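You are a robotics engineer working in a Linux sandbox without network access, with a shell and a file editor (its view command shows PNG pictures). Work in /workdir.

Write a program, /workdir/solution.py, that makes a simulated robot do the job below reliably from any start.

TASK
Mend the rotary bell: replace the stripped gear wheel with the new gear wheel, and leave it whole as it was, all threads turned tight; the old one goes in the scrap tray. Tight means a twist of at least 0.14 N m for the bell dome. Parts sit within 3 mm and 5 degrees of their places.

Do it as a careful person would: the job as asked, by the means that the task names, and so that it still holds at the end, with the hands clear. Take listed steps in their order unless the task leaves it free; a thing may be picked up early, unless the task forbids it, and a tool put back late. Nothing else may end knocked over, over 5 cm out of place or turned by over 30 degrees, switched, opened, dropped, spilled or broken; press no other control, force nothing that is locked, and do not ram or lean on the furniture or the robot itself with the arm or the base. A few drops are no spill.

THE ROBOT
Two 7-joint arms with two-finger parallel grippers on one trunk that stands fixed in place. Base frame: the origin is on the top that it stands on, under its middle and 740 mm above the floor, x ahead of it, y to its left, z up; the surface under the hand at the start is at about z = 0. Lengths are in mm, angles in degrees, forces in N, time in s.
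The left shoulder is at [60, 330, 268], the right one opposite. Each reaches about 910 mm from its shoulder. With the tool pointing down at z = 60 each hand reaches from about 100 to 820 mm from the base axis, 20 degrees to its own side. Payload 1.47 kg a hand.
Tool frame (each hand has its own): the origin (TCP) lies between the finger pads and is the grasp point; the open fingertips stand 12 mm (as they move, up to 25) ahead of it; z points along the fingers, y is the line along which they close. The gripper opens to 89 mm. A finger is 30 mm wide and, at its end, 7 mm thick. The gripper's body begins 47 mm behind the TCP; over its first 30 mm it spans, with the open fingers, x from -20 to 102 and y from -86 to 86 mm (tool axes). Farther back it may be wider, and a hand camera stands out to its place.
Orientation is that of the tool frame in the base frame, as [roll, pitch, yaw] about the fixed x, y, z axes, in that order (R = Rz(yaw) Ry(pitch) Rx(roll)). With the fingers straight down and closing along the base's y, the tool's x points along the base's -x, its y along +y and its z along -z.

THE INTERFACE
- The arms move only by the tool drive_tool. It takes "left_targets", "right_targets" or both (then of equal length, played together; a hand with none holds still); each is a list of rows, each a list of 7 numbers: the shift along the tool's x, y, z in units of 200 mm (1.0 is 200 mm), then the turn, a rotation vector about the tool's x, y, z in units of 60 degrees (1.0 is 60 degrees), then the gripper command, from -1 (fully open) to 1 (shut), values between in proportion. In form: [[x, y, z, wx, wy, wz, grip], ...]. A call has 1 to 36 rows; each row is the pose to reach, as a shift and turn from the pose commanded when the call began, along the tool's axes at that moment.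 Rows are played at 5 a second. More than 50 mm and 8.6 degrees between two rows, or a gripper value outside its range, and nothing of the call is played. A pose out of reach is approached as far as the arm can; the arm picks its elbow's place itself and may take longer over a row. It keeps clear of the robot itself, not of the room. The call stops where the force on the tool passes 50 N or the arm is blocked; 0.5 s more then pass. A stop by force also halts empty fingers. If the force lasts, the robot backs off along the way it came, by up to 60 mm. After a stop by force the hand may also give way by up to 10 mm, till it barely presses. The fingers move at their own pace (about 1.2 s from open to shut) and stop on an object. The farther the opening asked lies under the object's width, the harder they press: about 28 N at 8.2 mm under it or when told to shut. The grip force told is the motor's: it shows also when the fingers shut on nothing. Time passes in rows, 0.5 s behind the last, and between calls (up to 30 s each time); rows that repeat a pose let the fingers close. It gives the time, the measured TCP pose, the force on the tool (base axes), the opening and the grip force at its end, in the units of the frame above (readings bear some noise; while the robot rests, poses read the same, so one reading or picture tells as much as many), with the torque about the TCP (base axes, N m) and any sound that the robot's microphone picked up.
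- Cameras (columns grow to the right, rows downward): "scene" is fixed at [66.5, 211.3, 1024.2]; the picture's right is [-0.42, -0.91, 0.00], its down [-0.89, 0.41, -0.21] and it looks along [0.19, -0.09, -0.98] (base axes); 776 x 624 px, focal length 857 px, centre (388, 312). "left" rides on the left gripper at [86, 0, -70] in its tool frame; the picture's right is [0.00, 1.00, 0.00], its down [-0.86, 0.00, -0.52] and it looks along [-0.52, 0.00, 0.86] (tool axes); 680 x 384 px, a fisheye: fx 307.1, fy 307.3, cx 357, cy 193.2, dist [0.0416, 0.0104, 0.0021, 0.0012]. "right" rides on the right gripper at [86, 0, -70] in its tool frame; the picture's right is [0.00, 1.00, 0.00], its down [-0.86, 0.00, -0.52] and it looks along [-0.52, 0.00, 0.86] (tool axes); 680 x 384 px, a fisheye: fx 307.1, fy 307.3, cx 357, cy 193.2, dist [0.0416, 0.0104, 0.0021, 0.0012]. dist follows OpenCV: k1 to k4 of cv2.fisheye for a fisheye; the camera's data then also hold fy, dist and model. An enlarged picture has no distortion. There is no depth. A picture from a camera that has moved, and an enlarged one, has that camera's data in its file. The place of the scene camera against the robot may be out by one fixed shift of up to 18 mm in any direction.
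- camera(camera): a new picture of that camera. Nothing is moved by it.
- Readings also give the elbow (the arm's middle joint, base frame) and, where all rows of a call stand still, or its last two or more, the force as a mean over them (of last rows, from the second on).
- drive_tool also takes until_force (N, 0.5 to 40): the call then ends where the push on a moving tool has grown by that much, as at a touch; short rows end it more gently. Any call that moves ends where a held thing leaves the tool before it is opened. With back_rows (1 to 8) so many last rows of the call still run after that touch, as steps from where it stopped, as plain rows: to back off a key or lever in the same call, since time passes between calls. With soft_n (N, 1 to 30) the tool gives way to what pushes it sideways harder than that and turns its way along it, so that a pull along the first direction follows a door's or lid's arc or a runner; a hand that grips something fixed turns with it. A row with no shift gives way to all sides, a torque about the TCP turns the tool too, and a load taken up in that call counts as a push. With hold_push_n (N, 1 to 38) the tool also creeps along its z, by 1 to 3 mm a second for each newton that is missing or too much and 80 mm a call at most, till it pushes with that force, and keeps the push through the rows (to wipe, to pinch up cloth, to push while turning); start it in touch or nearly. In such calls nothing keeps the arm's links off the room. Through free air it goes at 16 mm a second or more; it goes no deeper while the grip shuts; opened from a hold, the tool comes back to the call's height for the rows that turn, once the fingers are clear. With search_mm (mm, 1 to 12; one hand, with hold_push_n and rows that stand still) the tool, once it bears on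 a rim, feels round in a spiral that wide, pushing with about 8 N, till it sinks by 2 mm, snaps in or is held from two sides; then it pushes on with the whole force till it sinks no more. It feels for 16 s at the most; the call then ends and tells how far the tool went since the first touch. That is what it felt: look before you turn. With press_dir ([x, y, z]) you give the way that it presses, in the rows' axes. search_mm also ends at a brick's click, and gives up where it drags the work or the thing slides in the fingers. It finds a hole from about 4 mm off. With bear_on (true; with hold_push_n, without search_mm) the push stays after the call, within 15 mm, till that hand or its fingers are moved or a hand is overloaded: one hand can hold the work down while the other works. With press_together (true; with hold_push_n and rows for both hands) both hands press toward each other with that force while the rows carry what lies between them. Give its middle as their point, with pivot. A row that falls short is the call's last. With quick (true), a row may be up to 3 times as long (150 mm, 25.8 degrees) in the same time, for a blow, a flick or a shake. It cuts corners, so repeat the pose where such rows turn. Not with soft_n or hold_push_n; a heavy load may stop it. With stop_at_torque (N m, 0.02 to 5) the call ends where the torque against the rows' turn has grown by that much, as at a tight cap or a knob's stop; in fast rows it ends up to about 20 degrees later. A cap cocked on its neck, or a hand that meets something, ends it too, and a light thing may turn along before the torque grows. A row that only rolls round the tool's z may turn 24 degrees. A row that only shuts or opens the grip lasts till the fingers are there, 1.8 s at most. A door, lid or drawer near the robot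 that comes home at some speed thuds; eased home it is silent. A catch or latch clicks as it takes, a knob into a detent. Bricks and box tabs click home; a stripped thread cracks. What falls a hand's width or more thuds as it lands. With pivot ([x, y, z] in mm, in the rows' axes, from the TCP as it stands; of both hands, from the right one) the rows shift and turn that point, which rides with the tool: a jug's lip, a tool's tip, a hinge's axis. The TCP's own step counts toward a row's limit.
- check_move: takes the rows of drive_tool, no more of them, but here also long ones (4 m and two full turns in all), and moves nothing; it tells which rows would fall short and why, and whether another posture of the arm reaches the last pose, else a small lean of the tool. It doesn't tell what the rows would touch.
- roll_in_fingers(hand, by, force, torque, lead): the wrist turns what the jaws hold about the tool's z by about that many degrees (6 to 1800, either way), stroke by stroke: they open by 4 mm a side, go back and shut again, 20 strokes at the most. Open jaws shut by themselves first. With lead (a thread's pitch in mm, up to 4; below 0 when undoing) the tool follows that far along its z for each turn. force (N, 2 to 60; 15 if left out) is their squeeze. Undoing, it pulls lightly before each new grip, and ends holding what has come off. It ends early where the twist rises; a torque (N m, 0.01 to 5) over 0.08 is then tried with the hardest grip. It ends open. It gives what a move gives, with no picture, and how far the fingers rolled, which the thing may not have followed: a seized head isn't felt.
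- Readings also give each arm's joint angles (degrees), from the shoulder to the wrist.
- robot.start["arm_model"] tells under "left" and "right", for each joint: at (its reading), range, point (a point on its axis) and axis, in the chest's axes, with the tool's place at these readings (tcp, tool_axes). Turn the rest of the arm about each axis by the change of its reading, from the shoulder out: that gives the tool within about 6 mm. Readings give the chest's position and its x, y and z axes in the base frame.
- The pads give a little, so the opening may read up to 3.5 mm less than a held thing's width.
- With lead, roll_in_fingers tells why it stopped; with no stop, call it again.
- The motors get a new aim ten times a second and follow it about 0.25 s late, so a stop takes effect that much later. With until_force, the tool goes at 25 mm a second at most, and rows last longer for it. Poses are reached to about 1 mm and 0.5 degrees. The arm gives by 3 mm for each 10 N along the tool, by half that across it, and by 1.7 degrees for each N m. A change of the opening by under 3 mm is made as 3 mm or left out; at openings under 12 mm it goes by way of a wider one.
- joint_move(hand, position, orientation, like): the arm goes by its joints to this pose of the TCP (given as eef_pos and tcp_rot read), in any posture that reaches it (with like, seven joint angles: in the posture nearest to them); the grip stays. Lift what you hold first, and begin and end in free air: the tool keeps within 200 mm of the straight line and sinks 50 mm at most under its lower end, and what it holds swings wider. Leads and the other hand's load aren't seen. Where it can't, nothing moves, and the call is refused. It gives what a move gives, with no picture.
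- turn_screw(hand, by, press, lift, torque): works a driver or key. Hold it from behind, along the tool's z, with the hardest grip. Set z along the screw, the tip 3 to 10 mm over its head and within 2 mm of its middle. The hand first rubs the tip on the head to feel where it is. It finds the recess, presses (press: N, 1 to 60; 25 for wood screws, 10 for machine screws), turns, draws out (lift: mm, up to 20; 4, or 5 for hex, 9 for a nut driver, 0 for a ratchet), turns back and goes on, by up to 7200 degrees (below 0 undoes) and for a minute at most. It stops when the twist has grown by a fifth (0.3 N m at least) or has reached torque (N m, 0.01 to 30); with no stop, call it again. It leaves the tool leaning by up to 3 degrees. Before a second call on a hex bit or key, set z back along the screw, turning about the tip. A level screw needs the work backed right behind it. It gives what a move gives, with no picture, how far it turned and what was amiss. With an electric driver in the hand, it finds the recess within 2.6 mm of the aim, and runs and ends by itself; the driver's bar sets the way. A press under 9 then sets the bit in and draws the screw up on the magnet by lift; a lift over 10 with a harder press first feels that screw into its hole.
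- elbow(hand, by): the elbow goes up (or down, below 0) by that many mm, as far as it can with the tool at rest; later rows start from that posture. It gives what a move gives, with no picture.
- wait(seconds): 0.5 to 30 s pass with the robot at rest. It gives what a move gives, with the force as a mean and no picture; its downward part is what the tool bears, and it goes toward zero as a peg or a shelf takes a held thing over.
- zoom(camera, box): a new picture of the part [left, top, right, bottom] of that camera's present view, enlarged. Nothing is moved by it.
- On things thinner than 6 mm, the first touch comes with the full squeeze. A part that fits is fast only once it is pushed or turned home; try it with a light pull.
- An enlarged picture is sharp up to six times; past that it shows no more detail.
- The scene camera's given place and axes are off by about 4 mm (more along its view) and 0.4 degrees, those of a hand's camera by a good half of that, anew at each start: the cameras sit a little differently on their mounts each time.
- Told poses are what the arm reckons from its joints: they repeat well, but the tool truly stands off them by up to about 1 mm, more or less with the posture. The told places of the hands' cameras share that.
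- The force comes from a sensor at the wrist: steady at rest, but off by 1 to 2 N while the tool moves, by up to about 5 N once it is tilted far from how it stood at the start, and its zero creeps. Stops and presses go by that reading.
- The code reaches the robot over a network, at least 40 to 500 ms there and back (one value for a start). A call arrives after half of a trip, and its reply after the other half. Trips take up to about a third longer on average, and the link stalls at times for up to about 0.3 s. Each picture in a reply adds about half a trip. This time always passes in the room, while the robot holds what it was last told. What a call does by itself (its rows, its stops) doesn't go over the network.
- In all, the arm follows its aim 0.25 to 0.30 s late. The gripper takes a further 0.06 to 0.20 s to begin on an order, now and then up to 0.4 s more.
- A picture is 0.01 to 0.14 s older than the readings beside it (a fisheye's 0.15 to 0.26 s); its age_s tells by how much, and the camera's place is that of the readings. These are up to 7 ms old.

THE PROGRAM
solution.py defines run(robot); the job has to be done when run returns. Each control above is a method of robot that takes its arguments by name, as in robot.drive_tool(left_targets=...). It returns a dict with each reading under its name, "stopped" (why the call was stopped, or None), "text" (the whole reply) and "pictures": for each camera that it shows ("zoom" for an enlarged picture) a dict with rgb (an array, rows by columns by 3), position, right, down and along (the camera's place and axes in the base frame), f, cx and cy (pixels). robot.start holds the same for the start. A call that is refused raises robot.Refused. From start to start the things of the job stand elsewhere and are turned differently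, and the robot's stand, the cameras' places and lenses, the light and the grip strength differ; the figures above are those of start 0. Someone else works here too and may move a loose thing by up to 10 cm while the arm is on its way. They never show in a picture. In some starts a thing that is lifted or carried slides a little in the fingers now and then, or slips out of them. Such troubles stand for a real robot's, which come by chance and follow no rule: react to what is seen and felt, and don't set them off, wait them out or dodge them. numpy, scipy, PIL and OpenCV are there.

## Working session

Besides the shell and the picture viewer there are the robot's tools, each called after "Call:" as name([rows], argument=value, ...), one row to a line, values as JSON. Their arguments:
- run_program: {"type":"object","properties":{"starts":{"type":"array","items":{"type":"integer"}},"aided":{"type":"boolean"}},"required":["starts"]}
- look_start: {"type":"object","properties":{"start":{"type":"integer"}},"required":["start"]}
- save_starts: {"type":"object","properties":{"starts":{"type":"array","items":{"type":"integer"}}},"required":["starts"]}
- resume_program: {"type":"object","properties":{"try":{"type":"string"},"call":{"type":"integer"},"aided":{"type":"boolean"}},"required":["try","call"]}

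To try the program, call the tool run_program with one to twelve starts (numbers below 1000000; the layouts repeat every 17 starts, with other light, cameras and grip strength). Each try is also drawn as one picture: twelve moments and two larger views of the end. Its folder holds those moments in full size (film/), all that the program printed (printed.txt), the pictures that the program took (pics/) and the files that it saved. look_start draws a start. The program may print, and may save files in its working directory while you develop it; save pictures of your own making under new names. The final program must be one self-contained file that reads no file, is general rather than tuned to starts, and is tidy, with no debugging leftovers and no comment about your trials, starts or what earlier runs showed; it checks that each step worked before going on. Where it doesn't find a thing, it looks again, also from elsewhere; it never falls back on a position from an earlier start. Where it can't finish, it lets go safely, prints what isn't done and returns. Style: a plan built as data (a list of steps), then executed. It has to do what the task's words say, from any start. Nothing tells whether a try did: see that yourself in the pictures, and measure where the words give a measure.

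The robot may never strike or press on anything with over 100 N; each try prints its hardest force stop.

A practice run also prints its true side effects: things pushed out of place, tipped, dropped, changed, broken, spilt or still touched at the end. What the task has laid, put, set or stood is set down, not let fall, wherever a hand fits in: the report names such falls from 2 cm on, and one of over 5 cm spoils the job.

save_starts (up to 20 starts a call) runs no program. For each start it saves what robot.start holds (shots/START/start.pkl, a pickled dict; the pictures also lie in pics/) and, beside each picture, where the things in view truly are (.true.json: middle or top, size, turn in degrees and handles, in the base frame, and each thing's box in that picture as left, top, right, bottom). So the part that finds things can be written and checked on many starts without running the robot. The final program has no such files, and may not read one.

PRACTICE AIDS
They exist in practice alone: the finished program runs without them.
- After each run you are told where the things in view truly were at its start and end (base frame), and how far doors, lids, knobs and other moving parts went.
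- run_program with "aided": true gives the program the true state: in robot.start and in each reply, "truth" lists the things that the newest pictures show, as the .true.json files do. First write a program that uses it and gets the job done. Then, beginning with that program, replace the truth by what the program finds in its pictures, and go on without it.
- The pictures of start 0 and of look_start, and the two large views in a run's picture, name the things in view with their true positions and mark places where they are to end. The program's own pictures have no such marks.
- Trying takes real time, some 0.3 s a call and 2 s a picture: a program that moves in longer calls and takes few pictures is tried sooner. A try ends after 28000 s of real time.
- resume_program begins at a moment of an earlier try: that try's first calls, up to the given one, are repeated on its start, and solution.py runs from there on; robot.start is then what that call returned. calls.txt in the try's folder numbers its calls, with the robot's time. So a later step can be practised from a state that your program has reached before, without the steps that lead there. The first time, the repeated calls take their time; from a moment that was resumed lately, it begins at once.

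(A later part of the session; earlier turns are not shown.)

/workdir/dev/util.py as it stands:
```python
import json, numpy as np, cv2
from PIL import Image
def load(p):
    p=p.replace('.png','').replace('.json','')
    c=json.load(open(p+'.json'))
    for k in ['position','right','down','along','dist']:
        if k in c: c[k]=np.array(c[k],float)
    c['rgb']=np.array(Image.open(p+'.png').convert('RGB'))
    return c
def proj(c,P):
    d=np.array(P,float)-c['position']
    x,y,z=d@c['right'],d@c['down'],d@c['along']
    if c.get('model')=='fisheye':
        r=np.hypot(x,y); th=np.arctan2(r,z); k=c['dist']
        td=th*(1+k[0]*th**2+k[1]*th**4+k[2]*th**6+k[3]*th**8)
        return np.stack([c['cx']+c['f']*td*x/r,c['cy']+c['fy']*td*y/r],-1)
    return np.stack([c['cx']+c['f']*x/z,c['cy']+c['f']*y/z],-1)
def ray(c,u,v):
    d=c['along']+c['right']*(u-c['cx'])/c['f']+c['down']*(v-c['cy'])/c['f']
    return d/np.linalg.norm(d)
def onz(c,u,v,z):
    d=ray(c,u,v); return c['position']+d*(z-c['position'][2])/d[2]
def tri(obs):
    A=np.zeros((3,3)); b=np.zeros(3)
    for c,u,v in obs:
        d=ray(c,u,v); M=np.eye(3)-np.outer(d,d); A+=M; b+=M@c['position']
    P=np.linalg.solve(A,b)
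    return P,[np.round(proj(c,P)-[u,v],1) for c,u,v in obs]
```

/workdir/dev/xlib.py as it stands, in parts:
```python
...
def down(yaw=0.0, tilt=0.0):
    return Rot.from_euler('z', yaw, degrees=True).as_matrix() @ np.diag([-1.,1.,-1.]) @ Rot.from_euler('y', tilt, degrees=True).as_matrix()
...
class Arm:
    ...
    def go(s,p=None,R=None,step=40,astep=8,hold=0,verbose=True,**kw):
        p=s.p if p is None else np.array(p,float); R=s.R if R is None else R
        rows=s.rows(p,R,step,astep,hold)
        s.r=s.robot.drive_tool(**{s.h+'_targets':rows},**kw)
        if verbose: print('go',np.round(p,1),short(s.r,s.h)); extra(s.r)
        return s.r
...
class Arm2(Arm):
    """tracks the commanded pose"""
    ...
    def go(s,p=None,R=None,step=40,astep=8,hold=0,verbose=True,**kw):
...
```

View /tmp/a.png

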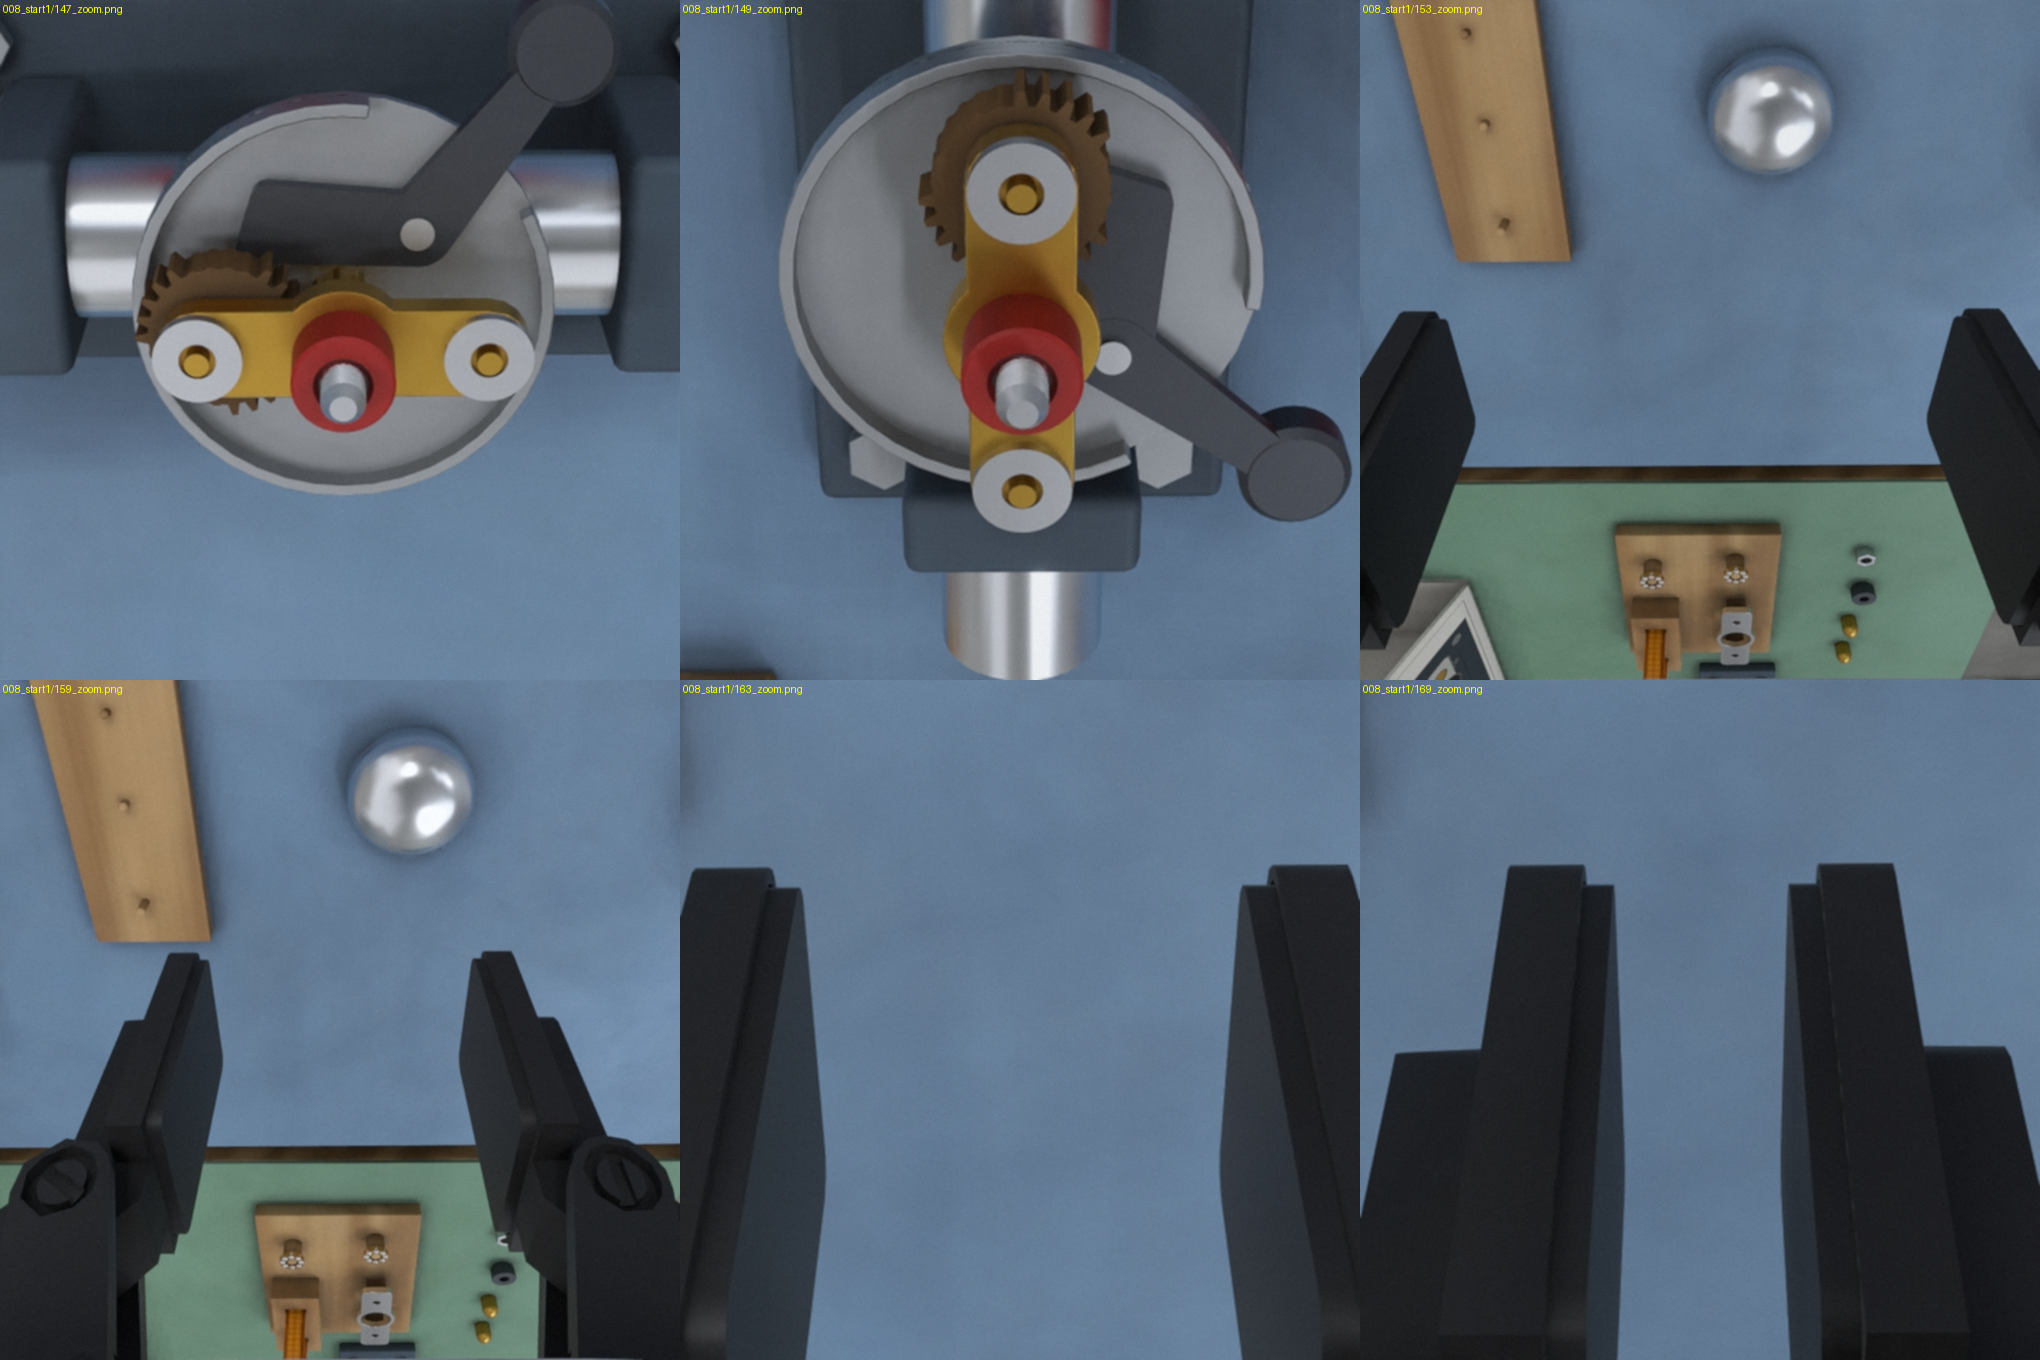

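```bash
cd /workdir; cat > dev/ba.py <<'EOF'
import sys,re; sys.path.insert(0,'dev')
from util import *
from scipy.optimize import least_squares
from scipy.spatial.transform import Rotation as Rot
from scipy.ndimage import map_coordinates, gaussian_filter
def ring(c,r,n=48,a0=0,a1=360):
    a=np.radians(np.linspace(a0,a1,n,endpoint=(a1-a0)<360))
    return np.array(c)+r*np.stack([np.cos(a),np.sin(a),0*a],1)
def normals(uv,closed):
    t=(np.roll(uv,-1,0)-np.roll(uv,1,0)) if closed else np.gradient(uv,axis=0)
    t/=np.linalg.norm(t,axis=1,keepdims=True)+1e-9
    return np.stack([t[:,1],-t[:,0]],1)
def find(img,uv,n,reach):
    s=np.arange(-reach,reach+.01,0.5)
    q=uv[:,None]+s[None,:,None]*n[:,None]
    prof=np.stack([map_coordinates(img[...,k],[q[...,1],q[...,0]],order=1,mode='nearest') for k in range(3)],-1)
    g=np.linalg.norm(np.gradient(prof,axis=1),axis=2)*2
    i=np.clip((g*np.exp(-0.5*(s/reach)**2)).argmax(1),1,len(s)-2); r=np.arange(len(i))
    a,b,c=g[r,i-1],g[r,i],g[r,i+1]
    d=s[i]+0.5*np.clip(0.5*(a-c)/np.minimum(a-2*b+c,-1e-6),-1,1)
    ok=(uv>3).all(1)&(uv<677).all(1)
    return uv+d[:,None]*n, np.clip(b/8,0,1)*ok
def corr(c,x):
    A=np.stack([c['right'],c['down'],c['along']],1)
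    U,_,V=np.linalg.svd(A); A=U@V
    B=A@Rot.from_rotvec(x[3:6],degrees=True).as_matrix()
    d=dict(c); d['position']=c['position']+A@x[:3]; d['right'],d['down'],d['along']=B.T
    return d
def fit(views,model,x0,prior,reaches=(10,6,3,3),out=None):
    names=list(x0); x=np.array([x0[n] for n in names],float); xs=x.copy()
    sig=np.array([prior.get(n,50) for n in names],float)
    imgs=[gaussian_filter(v['rgb'].astype(np.float32),(1,1,0)) for v in views]
    def pr(x):
        p=dict(zip(names,x)); return model(p)
    for reach in reaches:
        obs=[]
        for k,uv,closed in pr(x):
            n=normals(uv,closed); q,w=find(imgs[k],uv,n,reach); obs.append((q,n,w))
        def res(x):
            r=np.concatenate([w*((uv-q)*n).sum(1) for (k,uv,_),(q,n,w) in zip(pr(x),obs)])
            r=np.sign(r)*np.sqrt(np.log1p((r/(reach/4))**2))*(reach/4)
            return np.concatenate([r,3*(x-xs)/sig])
        s=least_squares(res,x); x=s.x
    print('rms',np.sqrt(np.mean(s.fun**2)))
    if out:
        ims=[cv2.resize(v['rgb'],None,fx=1,fy=1) for v in views]
        for (k,uv,_),(q,n,w) in zip(pr(x),obs):
            for a,ww in zip(uv,w): cv2.circle(ims[k],(int(a[0]*16),int(a[1]*16)),16,(0,255,0),-1,cv2.LINE_AA,4)
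        nc=4; ims+= [np.zeros_like(ims[0])]*(-len(ims)%nc)
        Image.fromarray(np.vstack([np.hstack(ims[i:i+nc]) for i in range(0,len(ims),nc)])).save(out)
    return dict(zip(names,x))
if __name__=='__main__':
    V=[load(f'runs/006_start1/pics/{n:03d}_zoom') for n in (82,90,98,105)]+[load(f'runs/008_start1/pics/{n:03d}_zoom') for n in (147,149,176,197)]
    def model(p):
        o=[]
        for k,v in enumerate(V):
            c=corr(v,np.array([p['c%d'%i] for i in range(6)]))
            B=np.array([p['bx']+p['ox%d'%k],p['by']+p['oy%d'%k],0])
            for s in (-1,1): o.append((k,proj(c,ring(B+[s*p['wx'],s*p['wy'],p['wz']],p['wr'])),True))
            o.append((k,proj(c,ring(B+[0,0,p['tz']],p['tr'],24)),True))
            if k!=2: o.append((k,proj(c,ring(B+[p['px'],p['py'],p['pz']],p['pr'],24)),True))
        return o
    x0=dict(c0=0,c1=0.9,c2=0.6,c3=0,c4=0,c5=0,bx=318,by=169.3,wx=0,wy=17,wz=72.4,wr=5.25,tz=85,tr=1.5,px=-10,py=9,pz=58,pr=2)
    prior=dict(wz=0.01)
    for k in range(len(V)):
        x0['ox%d'%k]=x0['oy%d'%k]=0; prior['ox%d'%k]=prior['oy%d'%k]=0.02
    r=fit(V,model,x0,prior,out='/tmp/a.png'); print({k:round(float(v),2) for k,v in r.items()})
EOF
python3 dev/ba.py
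python3 - <<'EOF'
import pickle,numpy as np
from scipy.spatial.transform import Rotation as Rot
for i in range(0,17,2):
    s=pickle.load(open(f'/workdir/shots/{i}/start.pkl','rb')); c=s['pictures']['left']
    R=Rot.from_euler('xyz',s['left_tcp_rot'],degrees=True).as_matrix()
    print(i,np.round(R.T@(c['position']-s['left_eef_pos']),2),np.round(R.T@c['along'],4),np.round(R.T@c['right'],4),c['f'],c['cx'],c['cy'],s['left_joint angles'])
EOF
```

```text
rms 0.7220909980118134
{'c0': 10.35, 'c1': 2.24, 'c2': 0.11, 'c3': 0.09, 'c4': -3.63, 'c5': 6.44, 'bx': 317.86, 'by': 169.26, 'wx': 2.16, 'wy': 17.0, 'wz': 72.4, 'wr': 4.98, 'tz': 85.58, 'tr': 1.23, 'px': -8.35, 'py': 10.22, 'pz': 60.9, 'pr': 1.38, 'ox0': -0.0, 'oy0': 0.0, 'ox1': 0.0, 'oy1': -0.0, 'ox2': -0.0, 'oy2': -0.0, 'ox3': 0.0, 'oy3': 0.0, 'ox4': 0.0, 'oy4': 0.0, 'ox5': 0.0, 'oy5': -0.0, 'ox6': 0.0, 'oy6': -0.0, 'ox7': -0.0, 'oy7': 0.0}
0 [ 85.58  -0.15 -70.55] [-0.5164 -0.0013  0.8563] [-4.0e-04  1.0e+00  1.3e-03] 307.1 357.0 193.2 [-54.7, -35.1, 41.2, 128.1, 22.6, 80.4, 157.1]
2 [ 86.2   0.1 -70.7] [-5.164e-01 -1.000e-04  8.564e-01] [3.e-04 1.e+00 2.e-04] 307.1 357.0 193.2 [-50.0, -20.2, 16.4, 116.5, 5.7, 83.0, 144.8]
4 [ 85.7   -0.25 -70.5 ] [-5.166e-01 -6.000e-04  8.562e-01] [9.0e-04 1.0e+00 1.3e-03] 307.1 357.0 193.2 [74.5, -26.7, -52.6, 121.9, -21.5, 76.0, -149.4]
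6 [ 85.6   0.2 -70.5] [-5.184e-01 -4.000e-04  8.551e-01] [7.e-04 1.e+00 9.e-04] 307.1 357.0 193.2 [-33.4, -18.6, 13.5, 118.2, 4.4, 80.0, 158.7]
8 [ 8.55e+01  2.00e-02 -7.08e+01] [-0.5175 -0.0021  0.8556] [0.     1.     0.0024] 307.1 357.0 193.2 [67.7, -43.0, -41.2, 133.1, -27.0, 82.8, -141.3]
10 [ 86.    -0.32 -70.8 ] [-0.5178  0.0012  0.8555] [ 1.e-03  1.e+00 -7.e-04] 307.1 357.0 193.2 [78.8, -44.2, -41.3, 117.4, -27.6, 97.6, -137.2]
12 [ 85.5    0.25 -70.6 ] [-5.173e-01  4.000e-04  8.558e-01] [1.5e-03 1.0e+00 5.0e-04] 307.1 357.0 193.2 [-77.0, -23.7, 52.6, 114.9, 18.9, 80.5, 149.8]
14 [ 85.7   -0.15 -70.8 ] [-5.160e-01 -4.000e-04  8.565e-01] [-0.0022  1.     -0.001 ] 307.1 357.0 193.2 [-72.3, -24.1, 42.3, 108.6, 16.0, 89.7, 147.3]
16 [ 85.7  -0.3 -70.7] [-5.175e-01  7.000e-04  8.557e-01] [ 1.e-04  1.e+00 -7.e-04] 307.1 357.0 193.2 [69.7, -47.5, -41.3, 132.3, -29.2, 87.4, -139.5]
```

View /tmp/a.png

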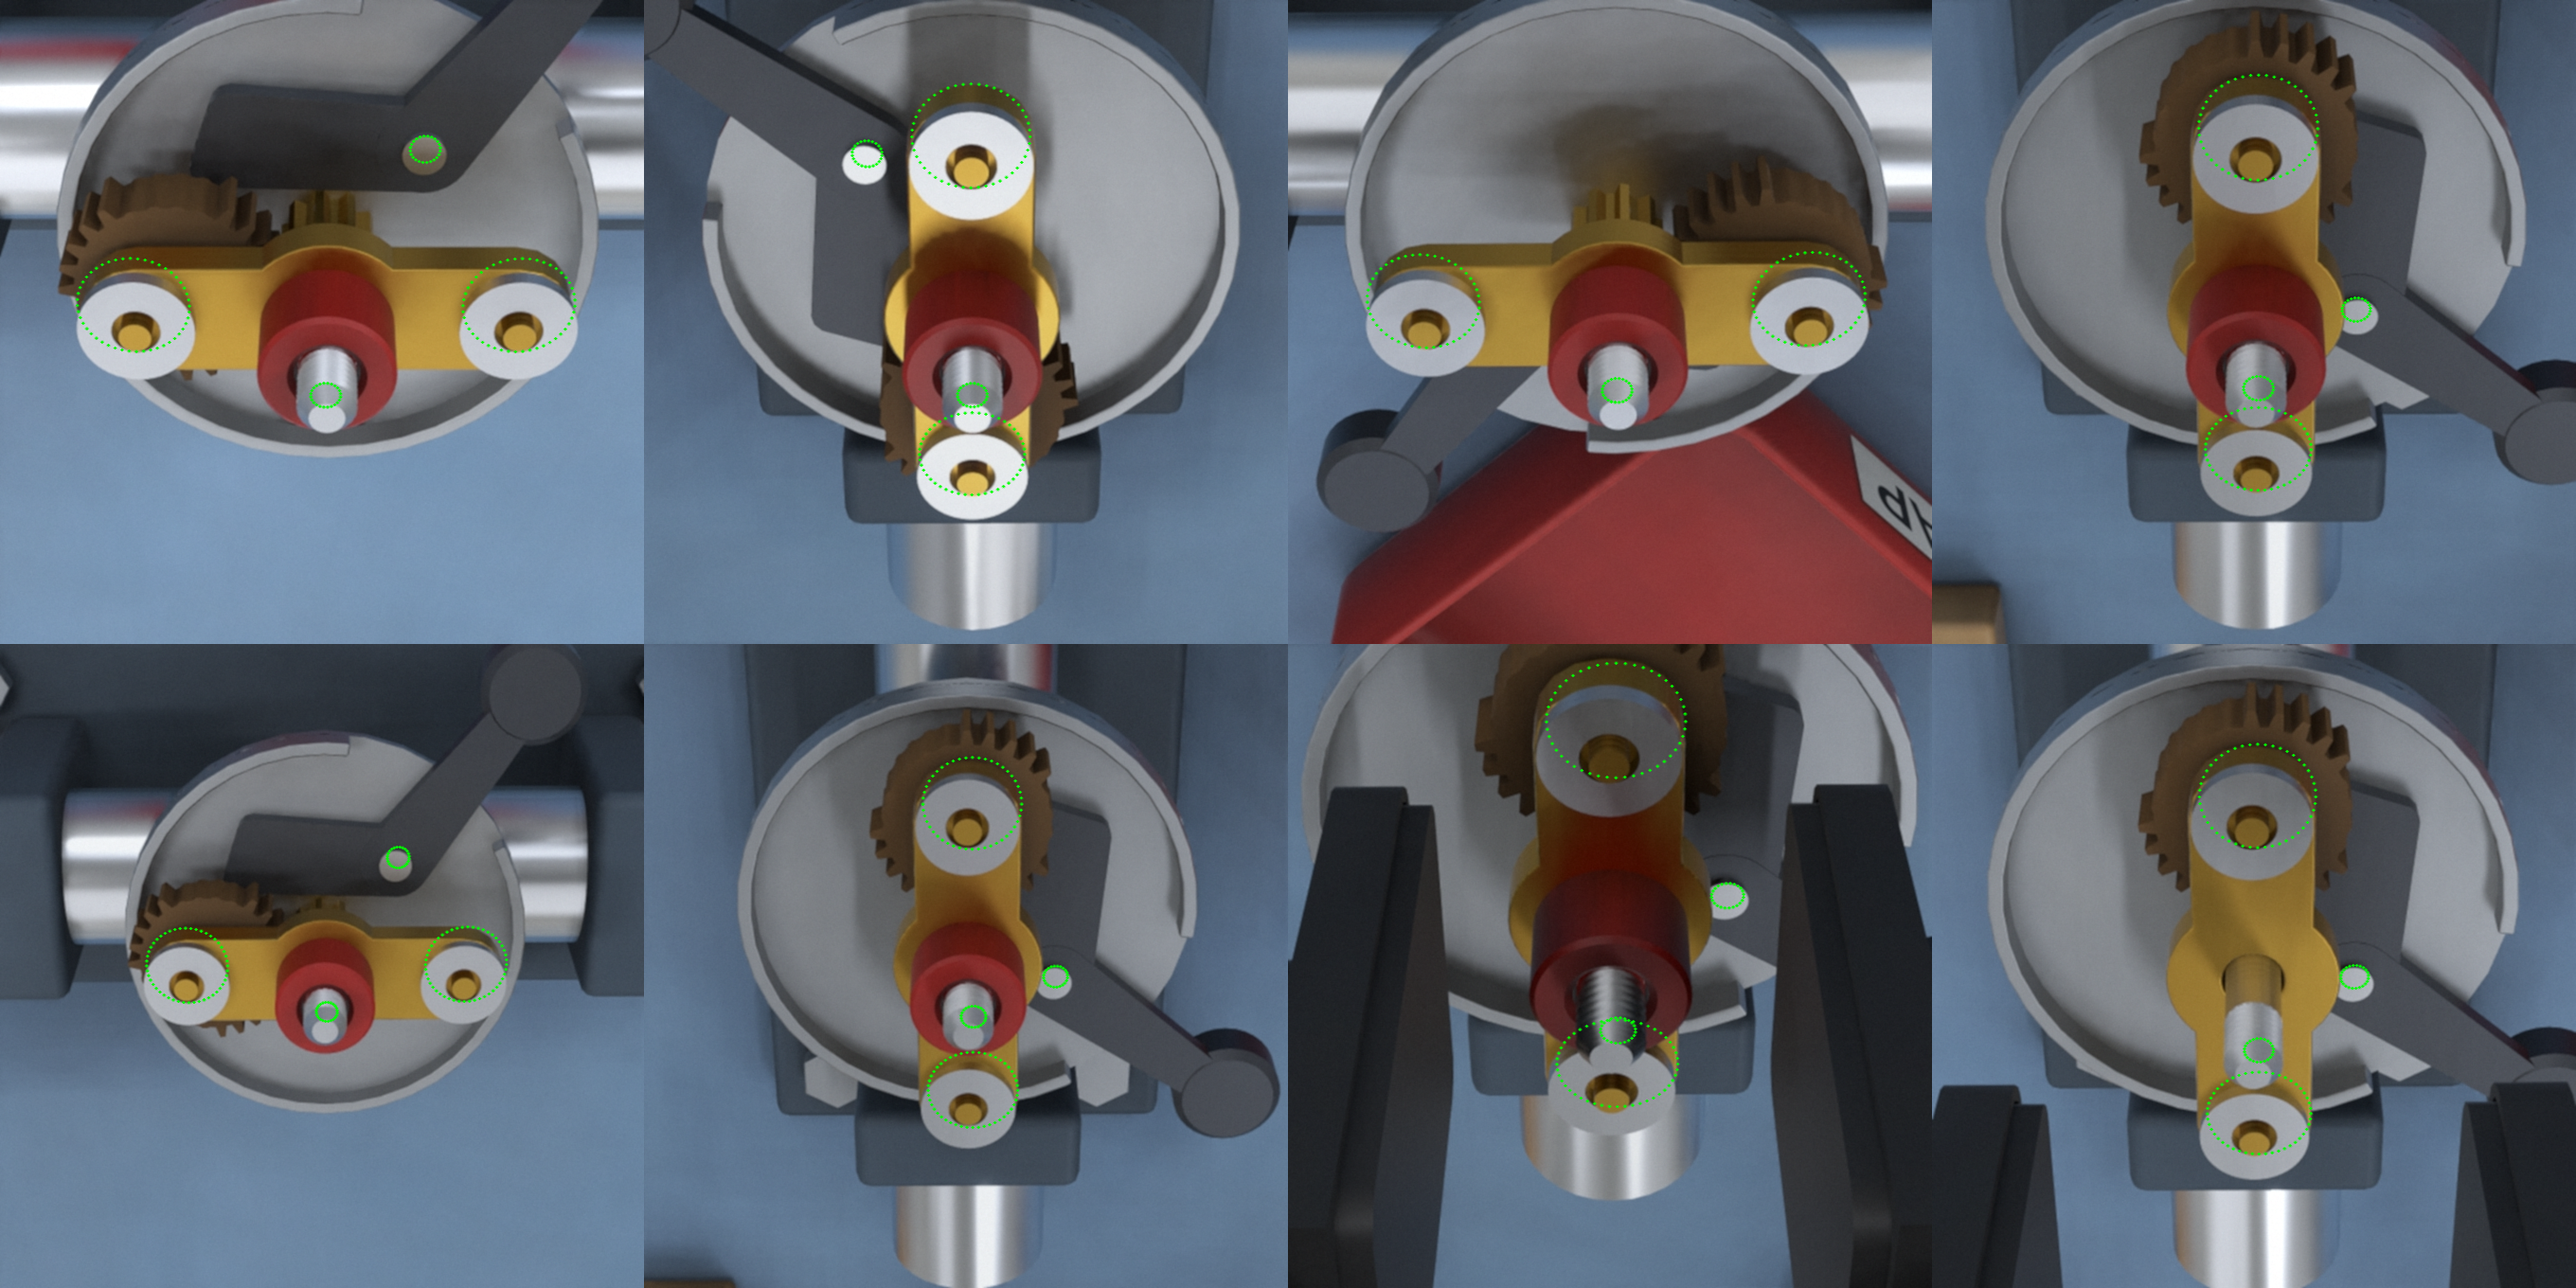

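```bash
cd /workdir; sed -i 's/c0=0,c1=0.9,c2=0.6/c0=0,c1=-0.9,c2=-0.6/' dev/ba.py; python3 dev/ba.py
python3 - <<'EOF'
import sys,re,glob; sys.path.insert(0,'/workdir/dev')
from util import *
from scipy.spatial.transform import Rotation as Rot
for run in ['006_start1','008_start1']:
    Z=[z for z in sorted(glob.glob(f'/workdir/runs/{run}/pics/*zoom.json')) if json.load(open(z))['f']<2000]
    k=0
    for l in open(f'/workdir/runs/{run}/printed.txt'):
        m=re.search(r'pos=(\[.*?\]) rot=(\[.*?\])',l)
        if m: p=np.array(eval(m[1])); R=Rot.from_euler('xyz',eval(m[2]),degrees=True).as_matrix(); last=l[:26]
        if l.startswith('zoom'):
            c=load(Z[k]); k+=1
            print(last,np.round(R.T@(c['position']-p),2),np.round(R.T@c['along'],4))
EOF
```

```text
rms 0.7213683125404979
{'c0': -6.89, 'c1': -1.39, 'c2': -0.9, 'c3': -0.22, 'c4': 2.41, 'c5': -3.37, 'bx': 318.21, 'by': 169.31, 'wx': -1.27, 'wy': 17.05, 'wz': 72.4, 'wr': 5.29, 'tz': 84.93, 'tr': 1.54, 'px': -10.69, 'py': 8.29, 'pz': 58.1, 'pr': 2.07, 'ox0': -0.01, 'oy0': 0.0, 'ox1': 0.0, 'oy1': 0.01, 'ox2': -0.01, 'oy2': -0.0, 'ox3': -0.01, 'oy3': 0.01, 'ox4': 0.01, 'oy4': -0.01, 'ox5': -0.0, 'oy5': -0.01, 'ox6': 0.01, 'oy6': 0.0, 'ox7': 0.01, 'oy7': 0.0}
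go [318. 170. 125.] t=205. [ 85.97  -0.52 -70.55] [-5.174e-01 -3.000e-04  8.557e-01]
go [318. 170. 125.] t=205. [ 85.97  -0.52 -70.55] [-5.175e-01 -2.000e-04  8.557e-01]
go [318. 170. 125.] t=212. [ 85.5   -0.15 -70.7 ] [-5.168e-01 -7.000e-04  8.562e-01]
go [318. 170. 125.] t=212. [ 85.4   -0.15 -70.8 ] [-5.168e-01 -6.000e-04  8.562e-01]
go [318. 170. 125.] t=220. [ 85.4    0.65 -70.9 ] [-0.5168 -0.001   0.8561]
go [318. 170. 125.] t=220. [ 85.4    0.65 -70.9 ] [-0.5168 -0.001   0.8562]
go [318. 170. 125.] t=227. [ 85.88   0.28 -70.45] [-5.175e-01 -2.000e-04  8.557e-01]
go [318. 170. 125.] t=227. [ 85.88   0.28 -70.45] [-5.175e-01 -3.000e-04  8.556e-01]
exact 4 [388 340  70] t=23 [ 85.9    0.15 -70.9 ] [-0.5171 -0.001   0.856 ]
exact 4 [388 292  55] t=24 [ 86.3    0.25 -70.5 ] [-5.171e-01 -8.000e-04  8.560e-01]
exact 4 [388 331  55] t=24 [ 86.1    0.25 -70.7 ] [-5.17e-01 -8.00e-04  8.56e-01]
exact 4 [388 381  55] t=24 [ 86.1    0.15 -70.5 ] [-5.17e-01 -7.00e-04  8.56e-01]
exact 4 [388 340  70] t=25 [ 85.63  -0.6  -70.75] [-5.160e-01 -1.000e-04  8.566e-01]
exact 4 [408  33  40] t=26 [ 85.92  -0.27 -70.75] [-5.161e-01 -1.000e-04  8.566e-01]
go [318.  169.4 190. ] t=2 [ 85.58  -0.82 -70.95] [-5.163e-01  3.000e-04  8.564e-01]
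go [318.  169.4 160. ] t=2 [ 85.8    0.25 -70.6 ] [-0.5173 -0.002   0.8558]
grip 89 t=276.2 pos=[290.0 [ 8.58e+01 -7.00e-02 -7.08e+01] [-5.169e-01  5.000e-04  8.560e-01]
grip 70 t=278.2 pos=[289.9 [ 85.9   -0.17 -70.8 ] [-5.17e-01  4.00e-04  8.56e-01]
grip 50 t=280.3 pos=[289.9 [ 85.8   -0.17 -70.9 ] [-5.17e-01  5.00e-04  8.56e-01]
grip 30 t=282.3 pos=[289.9 [ 85.8   -0.17 -70.8 ] [-5.17e-01  5.00e-04  8.56e-01]
grip 20 t=284.1 pos=[289.9 [ 85.8   -0.17 -70.9 ] [-5.17e-01  6.00e-04  8.56e-01]
grip 12 t=286.2 pos=[289.9 [ 8.58e+01 -7.00e-02 -7.08e+01] [-5.171e-01  5.000e-04  8.559e-01]
grip 6 t=288.0 pos=[289.9, [ 8.58e+01 -7.00e-02 -7.08e+01] [-5.171e-01  6.000e-04  8.559e-01]
go [318.  169.4  97.8] t=2 [ 85.8    0.15 -70.5 ] [-5.166e-01 -6.000e-04  8.562e-01]
wait t=297.0 pos=[318.3, 1 [ 8.58e+01 -7.00e-02 -7.06e+01] [-5.168e-01  4.000e-04  8.560e-01]
go [318.  169.4 125. ] t=3 [ 86.12   0.13 -70.45] [-5.180e-01  1.000e-04  8.554e-01]
go [388. 331.  60.] t=303. [ 85.7    0.15 -70.6 ] [-5.172e-01 -8.000e-04  8.559e-01]
wait t=308.1 pos=[389.3, 3 [ 8.60e+01 -7.00e-02 -7.07e+01] [-5.172e-01  6.000e-04  8.559e-01]
go [388. 331.  65.] t=310. [ 86.     0.13 -70.6 ] [-5.172e-01  7.000e-04  8.559e-01]
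go [318.  169.4 130. ] t=3 [ 86.08  -0.1  -70.35] [-5.182e-01  3.000e-04  8.553e-01]
go [318.  169.4  92.2] t=3 [ 86.25   0.3  -70.7 ] [-5.167e-01  3.000e-04  8.562e-01]
wait t=322.1 pos=[318.8, 1 [ 86.15   0.2  -70.7 ] [-5.166e-01  3.000e-04  8.562e-01]
go [318.  169.4 135. ] t=3 [ 85.75   0.1  -70.8 ] [-5.167e-01  2.000e-04  8.562e-01]
go [388. 381.  72.] t=331. [ 85.75  -0.1  -70.5 ] [-5.172e-01  6.000e-04  8.558e-01]
wait t=335.6 pos=[390.2, 3 [ 85.75   0.1  -70.8 ] [-5.173e-01  2.000e-04  8.558e-01]
go [388. 381.  80.] t=339. [ 85.85   0.   -70.7 ] [-0.5173 -0.      0.8557]
go [318.  155.4 125. ] t=3 [ 85.75   0.   -70.5 ] [-0.5165 -0.      0.8562]
go [318.  155.4  86. ] t=3 [ 85.85   0.1  -70.8 ] [-5.168e-01  2.000e-04  8.561e-01]
wait t=351.8 pos=[318.7, 1 [ 85.85   0.2  -70.7 ] [-5.168e-01  3.000e-04  8.561e-01]
go [318.  155.4 135. ] t=3 [ 85.65   0.2  -70.8 ] [-5.165e-01 -3.000e-04  8.562e-01]
```

```bash
cd /workdir; sed -i 's/prior=dict(wz=0.01)/prior=dict(wz=0.01,wx=0.001)/' dev/ba.py; python3 dev/ba.py
python3 - <<'EOF'
import sys,re,glob; sys.path.insert(0,'/workdir/dev')
from util import *
from scipy.spatial.transform import Rotation as Rot
a=np.arcsin(0.517); M=np.array([[0,1,0],[-np.cos(a),0,-np.sin(a)],[-np.sin(a),0,np.cos(a)]]).T
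for run in ['008_start1']:
    Z=[z for z in sorted(glob.glob(f'/workdir/runs/{run}/pics/*zoom.json')) if json.load(open(z))['f']<2000]
    k=0
    for l in open(f'/workdir/runs/{run}/printed.txt'):
        m=re.search(r'pos=(\[.*?\]) rot=(\[.*?\])',l)
        if m: p=np.array(eval(m[1])); rot=eval(m[2])
        if l.startswith('go'): cmd=np.array([float(x) for x in l[4:l.index(']')].split()])
        if l.startswith('zoom'):
            c=load(Z[k]); k+=1
            R=np.stack([c['right'],c['down'],c['along']],1)@M.T
            t=c['position']-R@[85.8,0,-70.7]
            print(cmd,np.round(t-cmd,2),np.round(p-cmd,2),np.round(Rot.from_matrix(R).as_euler('xyz',degrees=True),2),rot)
EOF
```

```text
rms 0.7150755778539332
{'c0': -0.25, 'c1': -1.51, 'c2': -0.91, 'c3': -0.19, 'c4': 0.16, 'c5': 0.27, 'bx': 318.17, 'by': 169.29, 'wx': -0.0, 'wy': 17.07, 'wz': 72.4, 'wr': 5.28, 'tz': 84.92, 'tr': 1.54, 'px': -10.03, 'py': 9.05, 'pz': 58.09, 'pr': 2.07, 'ox0': -0.01, 'oy0': 0.0, 'ox1': 0.0, 'oy1': 0.01, 'ox2': -0.01, 'oy2': -0.0, 'ox3': -0.01, 'oy3': 0.0, 'ox4': 0.01, 'oy4': -0.01, 'ox5': -0.0, 'oy5': -0.01, 'ox6': 0.01, 'oy6': 0.0, 'ox7': 0.01, 'oy7': 0.0}
[318.  169.4 190. ] [ 0.17 -0.14 -0.32] [ 0.   0.7 -0.5] [-1.7996e+02  5.0000e-02  1.7994e+02] [-179.9, 0.1, 180.0]
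[318.  169.4 160. ] [ 0.54 -0.28 -0.87] [ 0.5 -0.3 -0.8] [-1.7997e+02  2.0000e-02 -9.0070e+01] [-180.0, 0.0, -89.9]
[290. 300. 200.] [0.05 0.29 0.19] [0.  0.3 0.1] [-1.7994e+02 -1.0000e-02 -9.0120e+01] [-179.9, 0.0, -90.1]
[290. 300. 200.] [0.06 0.3  0.1 ] [-0.1  0.4  0. ] [-179.94   -0.    -90.12] [-179.9, 0.0, -90.1]
[290. 300. 200.] [0.05 0.4  0.1 ] [-0.1  0.4 -0.1] [-179.95   -0.    -90.12] [-179.9, 0.0, -90.1]
[290. 300. 200.] [ 0.05  0.4  -0.  ] [-0.1  0.4 -0.1] [-179.95   -0.    -90.12] [-179.9, 0.0, -90.1]
[290. 300. 200.] [ 0.04  0.4  -0.  ] [-0.1  0.4 -0.2] [-179.95   -0.    -90.12] [-179.9, 0.0, -90.1]
[290. 300. 200.] [-0.05  0.41 -0.09] [-0.1  0.4 -0.2] [-1.7995e+02  1.0000e-02 -9.0120e+01] [-179.9, 0.0, -90.1]
[290. 300. 200.] [-0.06  0.41 -0.09] [-0.1  0.4 -0.2] [-1.7995e+02  1.0000e-02 -9.0120e+01] [-179.9, 0.0, -90.1]
[318.  169.4  97.8] [ 0.22  0.17 -0.84] [ 0.3  0.2 -0.6] [-1.7998e+02 -3.0000e-02 -9.0140e+01] [-180.0, 0.0, -90.1]
[318.  169.4  97.8] [ 0.36  0.18 -0.61] [ 0.3  0.2 -0.5] [-1.7994e+02 -1.0000e-02 -9.0130e+01] [-179.9, 0.0, -90.1]
[318.  169.4 125. ] [ 0.59  0.16 -0.55] [ 0.7  0.4 -0.4] [-1.7993e+02 -3.0000e-02 -9.0130e+01] [-179.9, -0.1, -90.1]
[388. 331.  60.] [0.54 0.62 0.22] [0.6 0.5 0.3] [-1.7996e+02  1.0000e-02 -9.0120e+01] [-180.0, 0.0, -90.1]
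[388. 331.  40.] [1.35 0.42 0.52] [1.3 0.6 0.5] [-1.7996e+02  1.0000e-02 -9.0130e+01] [-179.9, 0.0, -90.1]
[388. 331.  65.] [1.43 0.32 0.72] [1.6 0.5 0.8] [-1.7996e+02  1.0000e-02 -9.0120e+01] [-179.9, 0.0, -90.1]
[318.  169.4 130. ] [ 0.11  0.22 -0.53] [ 0.   0.4 -0.3] [-179.85    0.18  -90.15] [-179.8, 0.1, -90.1]
[318.  169.4  92.2] [ 0.61  0.22 -0.83] [ 0.9  0.7 -0.8] [-179.85    0.18  -90.15] [-179.8, 0.2, -90.1]
[318.  169.4  92.2] [ 0.61  0.31 -0.74] [ 0.8  0.7 -0.7] [-1.7985e+02  1.7000e-01 -9.0150e+01] [-179.8, 0.2, -90.1]
[318.  169.4 135. ] [ 0.12  0.32 -0.53] [ 0.2  0.3 -0.6] [-179.84    0.18  -90.15] [-179.8, 0.2, -90.1]
[388. 381.  72.] [ 1.45 -0.34  0.33] [ 1.4 -0.4  0.5] [-179.84    0.22  -90.09] [-179.8, 0.2, -90.1]
[388. 381.  50.] [ 2.12 -0.43  6.53] [ 2.2 -0.5  6.4] [-179.85    0.22  -90.15] [-179.8, 0.2, -90.1]
[388. 381.  80.] [ 0.93  0.77 -0.76] [ 0.9  0.8 -0.8] [-179.82    0.23  -90.14] [-179.8, 0.2, -90.1]
[318.  155.4 125. ] [ 0.63  0.4  -1.24] [ 0.6  0.4 -1. ] [-1.7983e+02  1.7000e-01 -9.0150e+01] [-179.8, 0.2, -90.1]
[318.  155.4  86. ] [ 0.51  0.83 -0.92] [ 0.6  0.9 -1. ] [-179.84    0.19  -90.14] [-179.8, 0.2, -90.1]
[318.  155.4  86. ] [ 0.5   0.83 -0.92] [ 0.7  0.9 -0.9] [-179.84    0.19  -90.14] [-179.8, 0.2, -90.1]
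[318.  155.4 135. ] [ 0.47  0.3  -0.84] [ 0.6  0.2 -0.9] [-1.7982e+02  1.7000e-01 -9.0160e+01] [-179.8, 0.2, -90.1]
```

View /tmp/a.png

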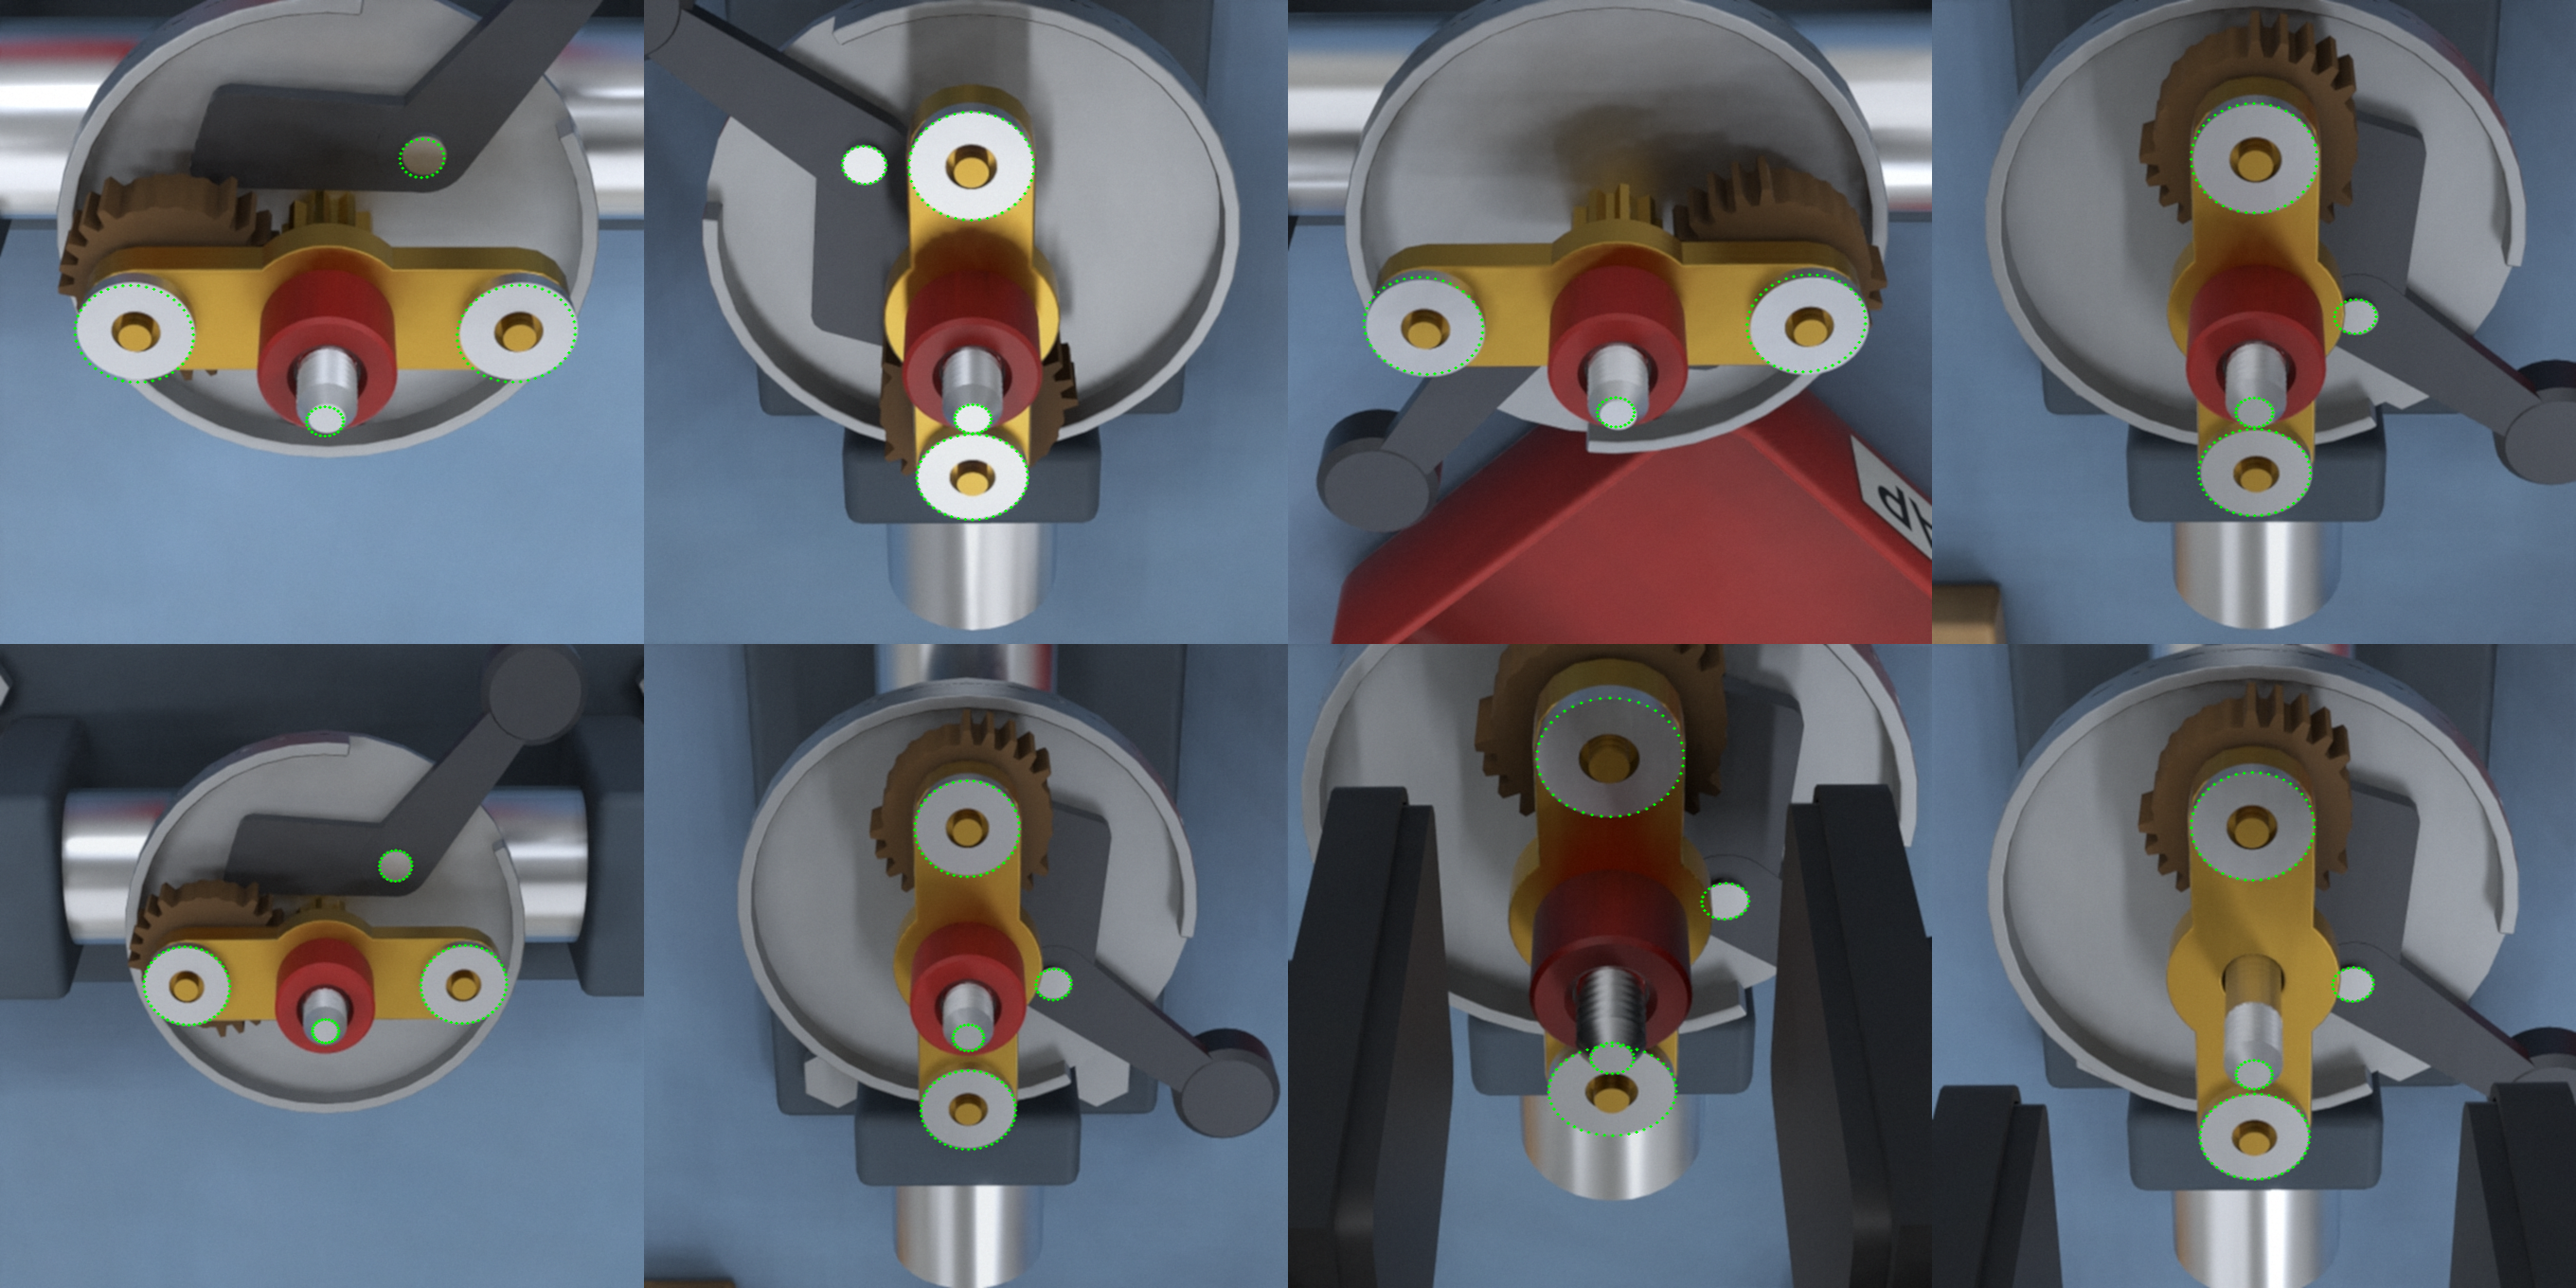

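```bash
cd /workdir; cat > dev/e7.py <<'EOF'
def run(robot):
    L=Arm2(robot,'left')
    Y=down(90)
    L.go([388,340,200],down(45),verbose=False)
    P=np.array([388,340,100.])
    L.go(P,Y)
    def st(p,**kw):
        L.go(p,Y,verbose=False,**kw)
        print(np.round(p-P,2),'->',np.round(L.p-P,2),'err',np.round(L.p-p,2),L.r['left_tcp_rot'],L.r['left_joint angles'])
    for ax in (0,1,2):
        print('axis',ax)
        for v in list(np.arange(0.25,2.1,0.25))+list(np.arange(1.75,-0.6,-0.25))+[0]:
            st(P+v*np.eye(3)[ax])
    for rep in range(2):
        print('descent'); st(P+[0,0,20])
        for z in range(17,-13,-3): st(P+[0,0,z])
    for rep in range(2):
        print('descent uf'); st(P+[0,0,20])
        for z in range(17,-13,-3): st(P+[0,0,z],until_force=5,step=1.5)
    for Q in ([388,340,100.],[318,170,120.],[318,-30,120.]):
      P=np.array(Q)
      for rep in range(3):
        print('closed loop'); L.go(P+[10*(rep-1),15*(rep-1),40],verbose=False); st(P+[0,0,20]); c=np.zeros(3)
        for z in range(17,2,-3):
            st(P+[0,0,z]+c,until_force=5,step=1.5); c[:2]-=0.8*(L.p-P)[:2]
EOF
cat dev/xlib.py dev/e7.py > solution.py
```

```text
(no output)
```

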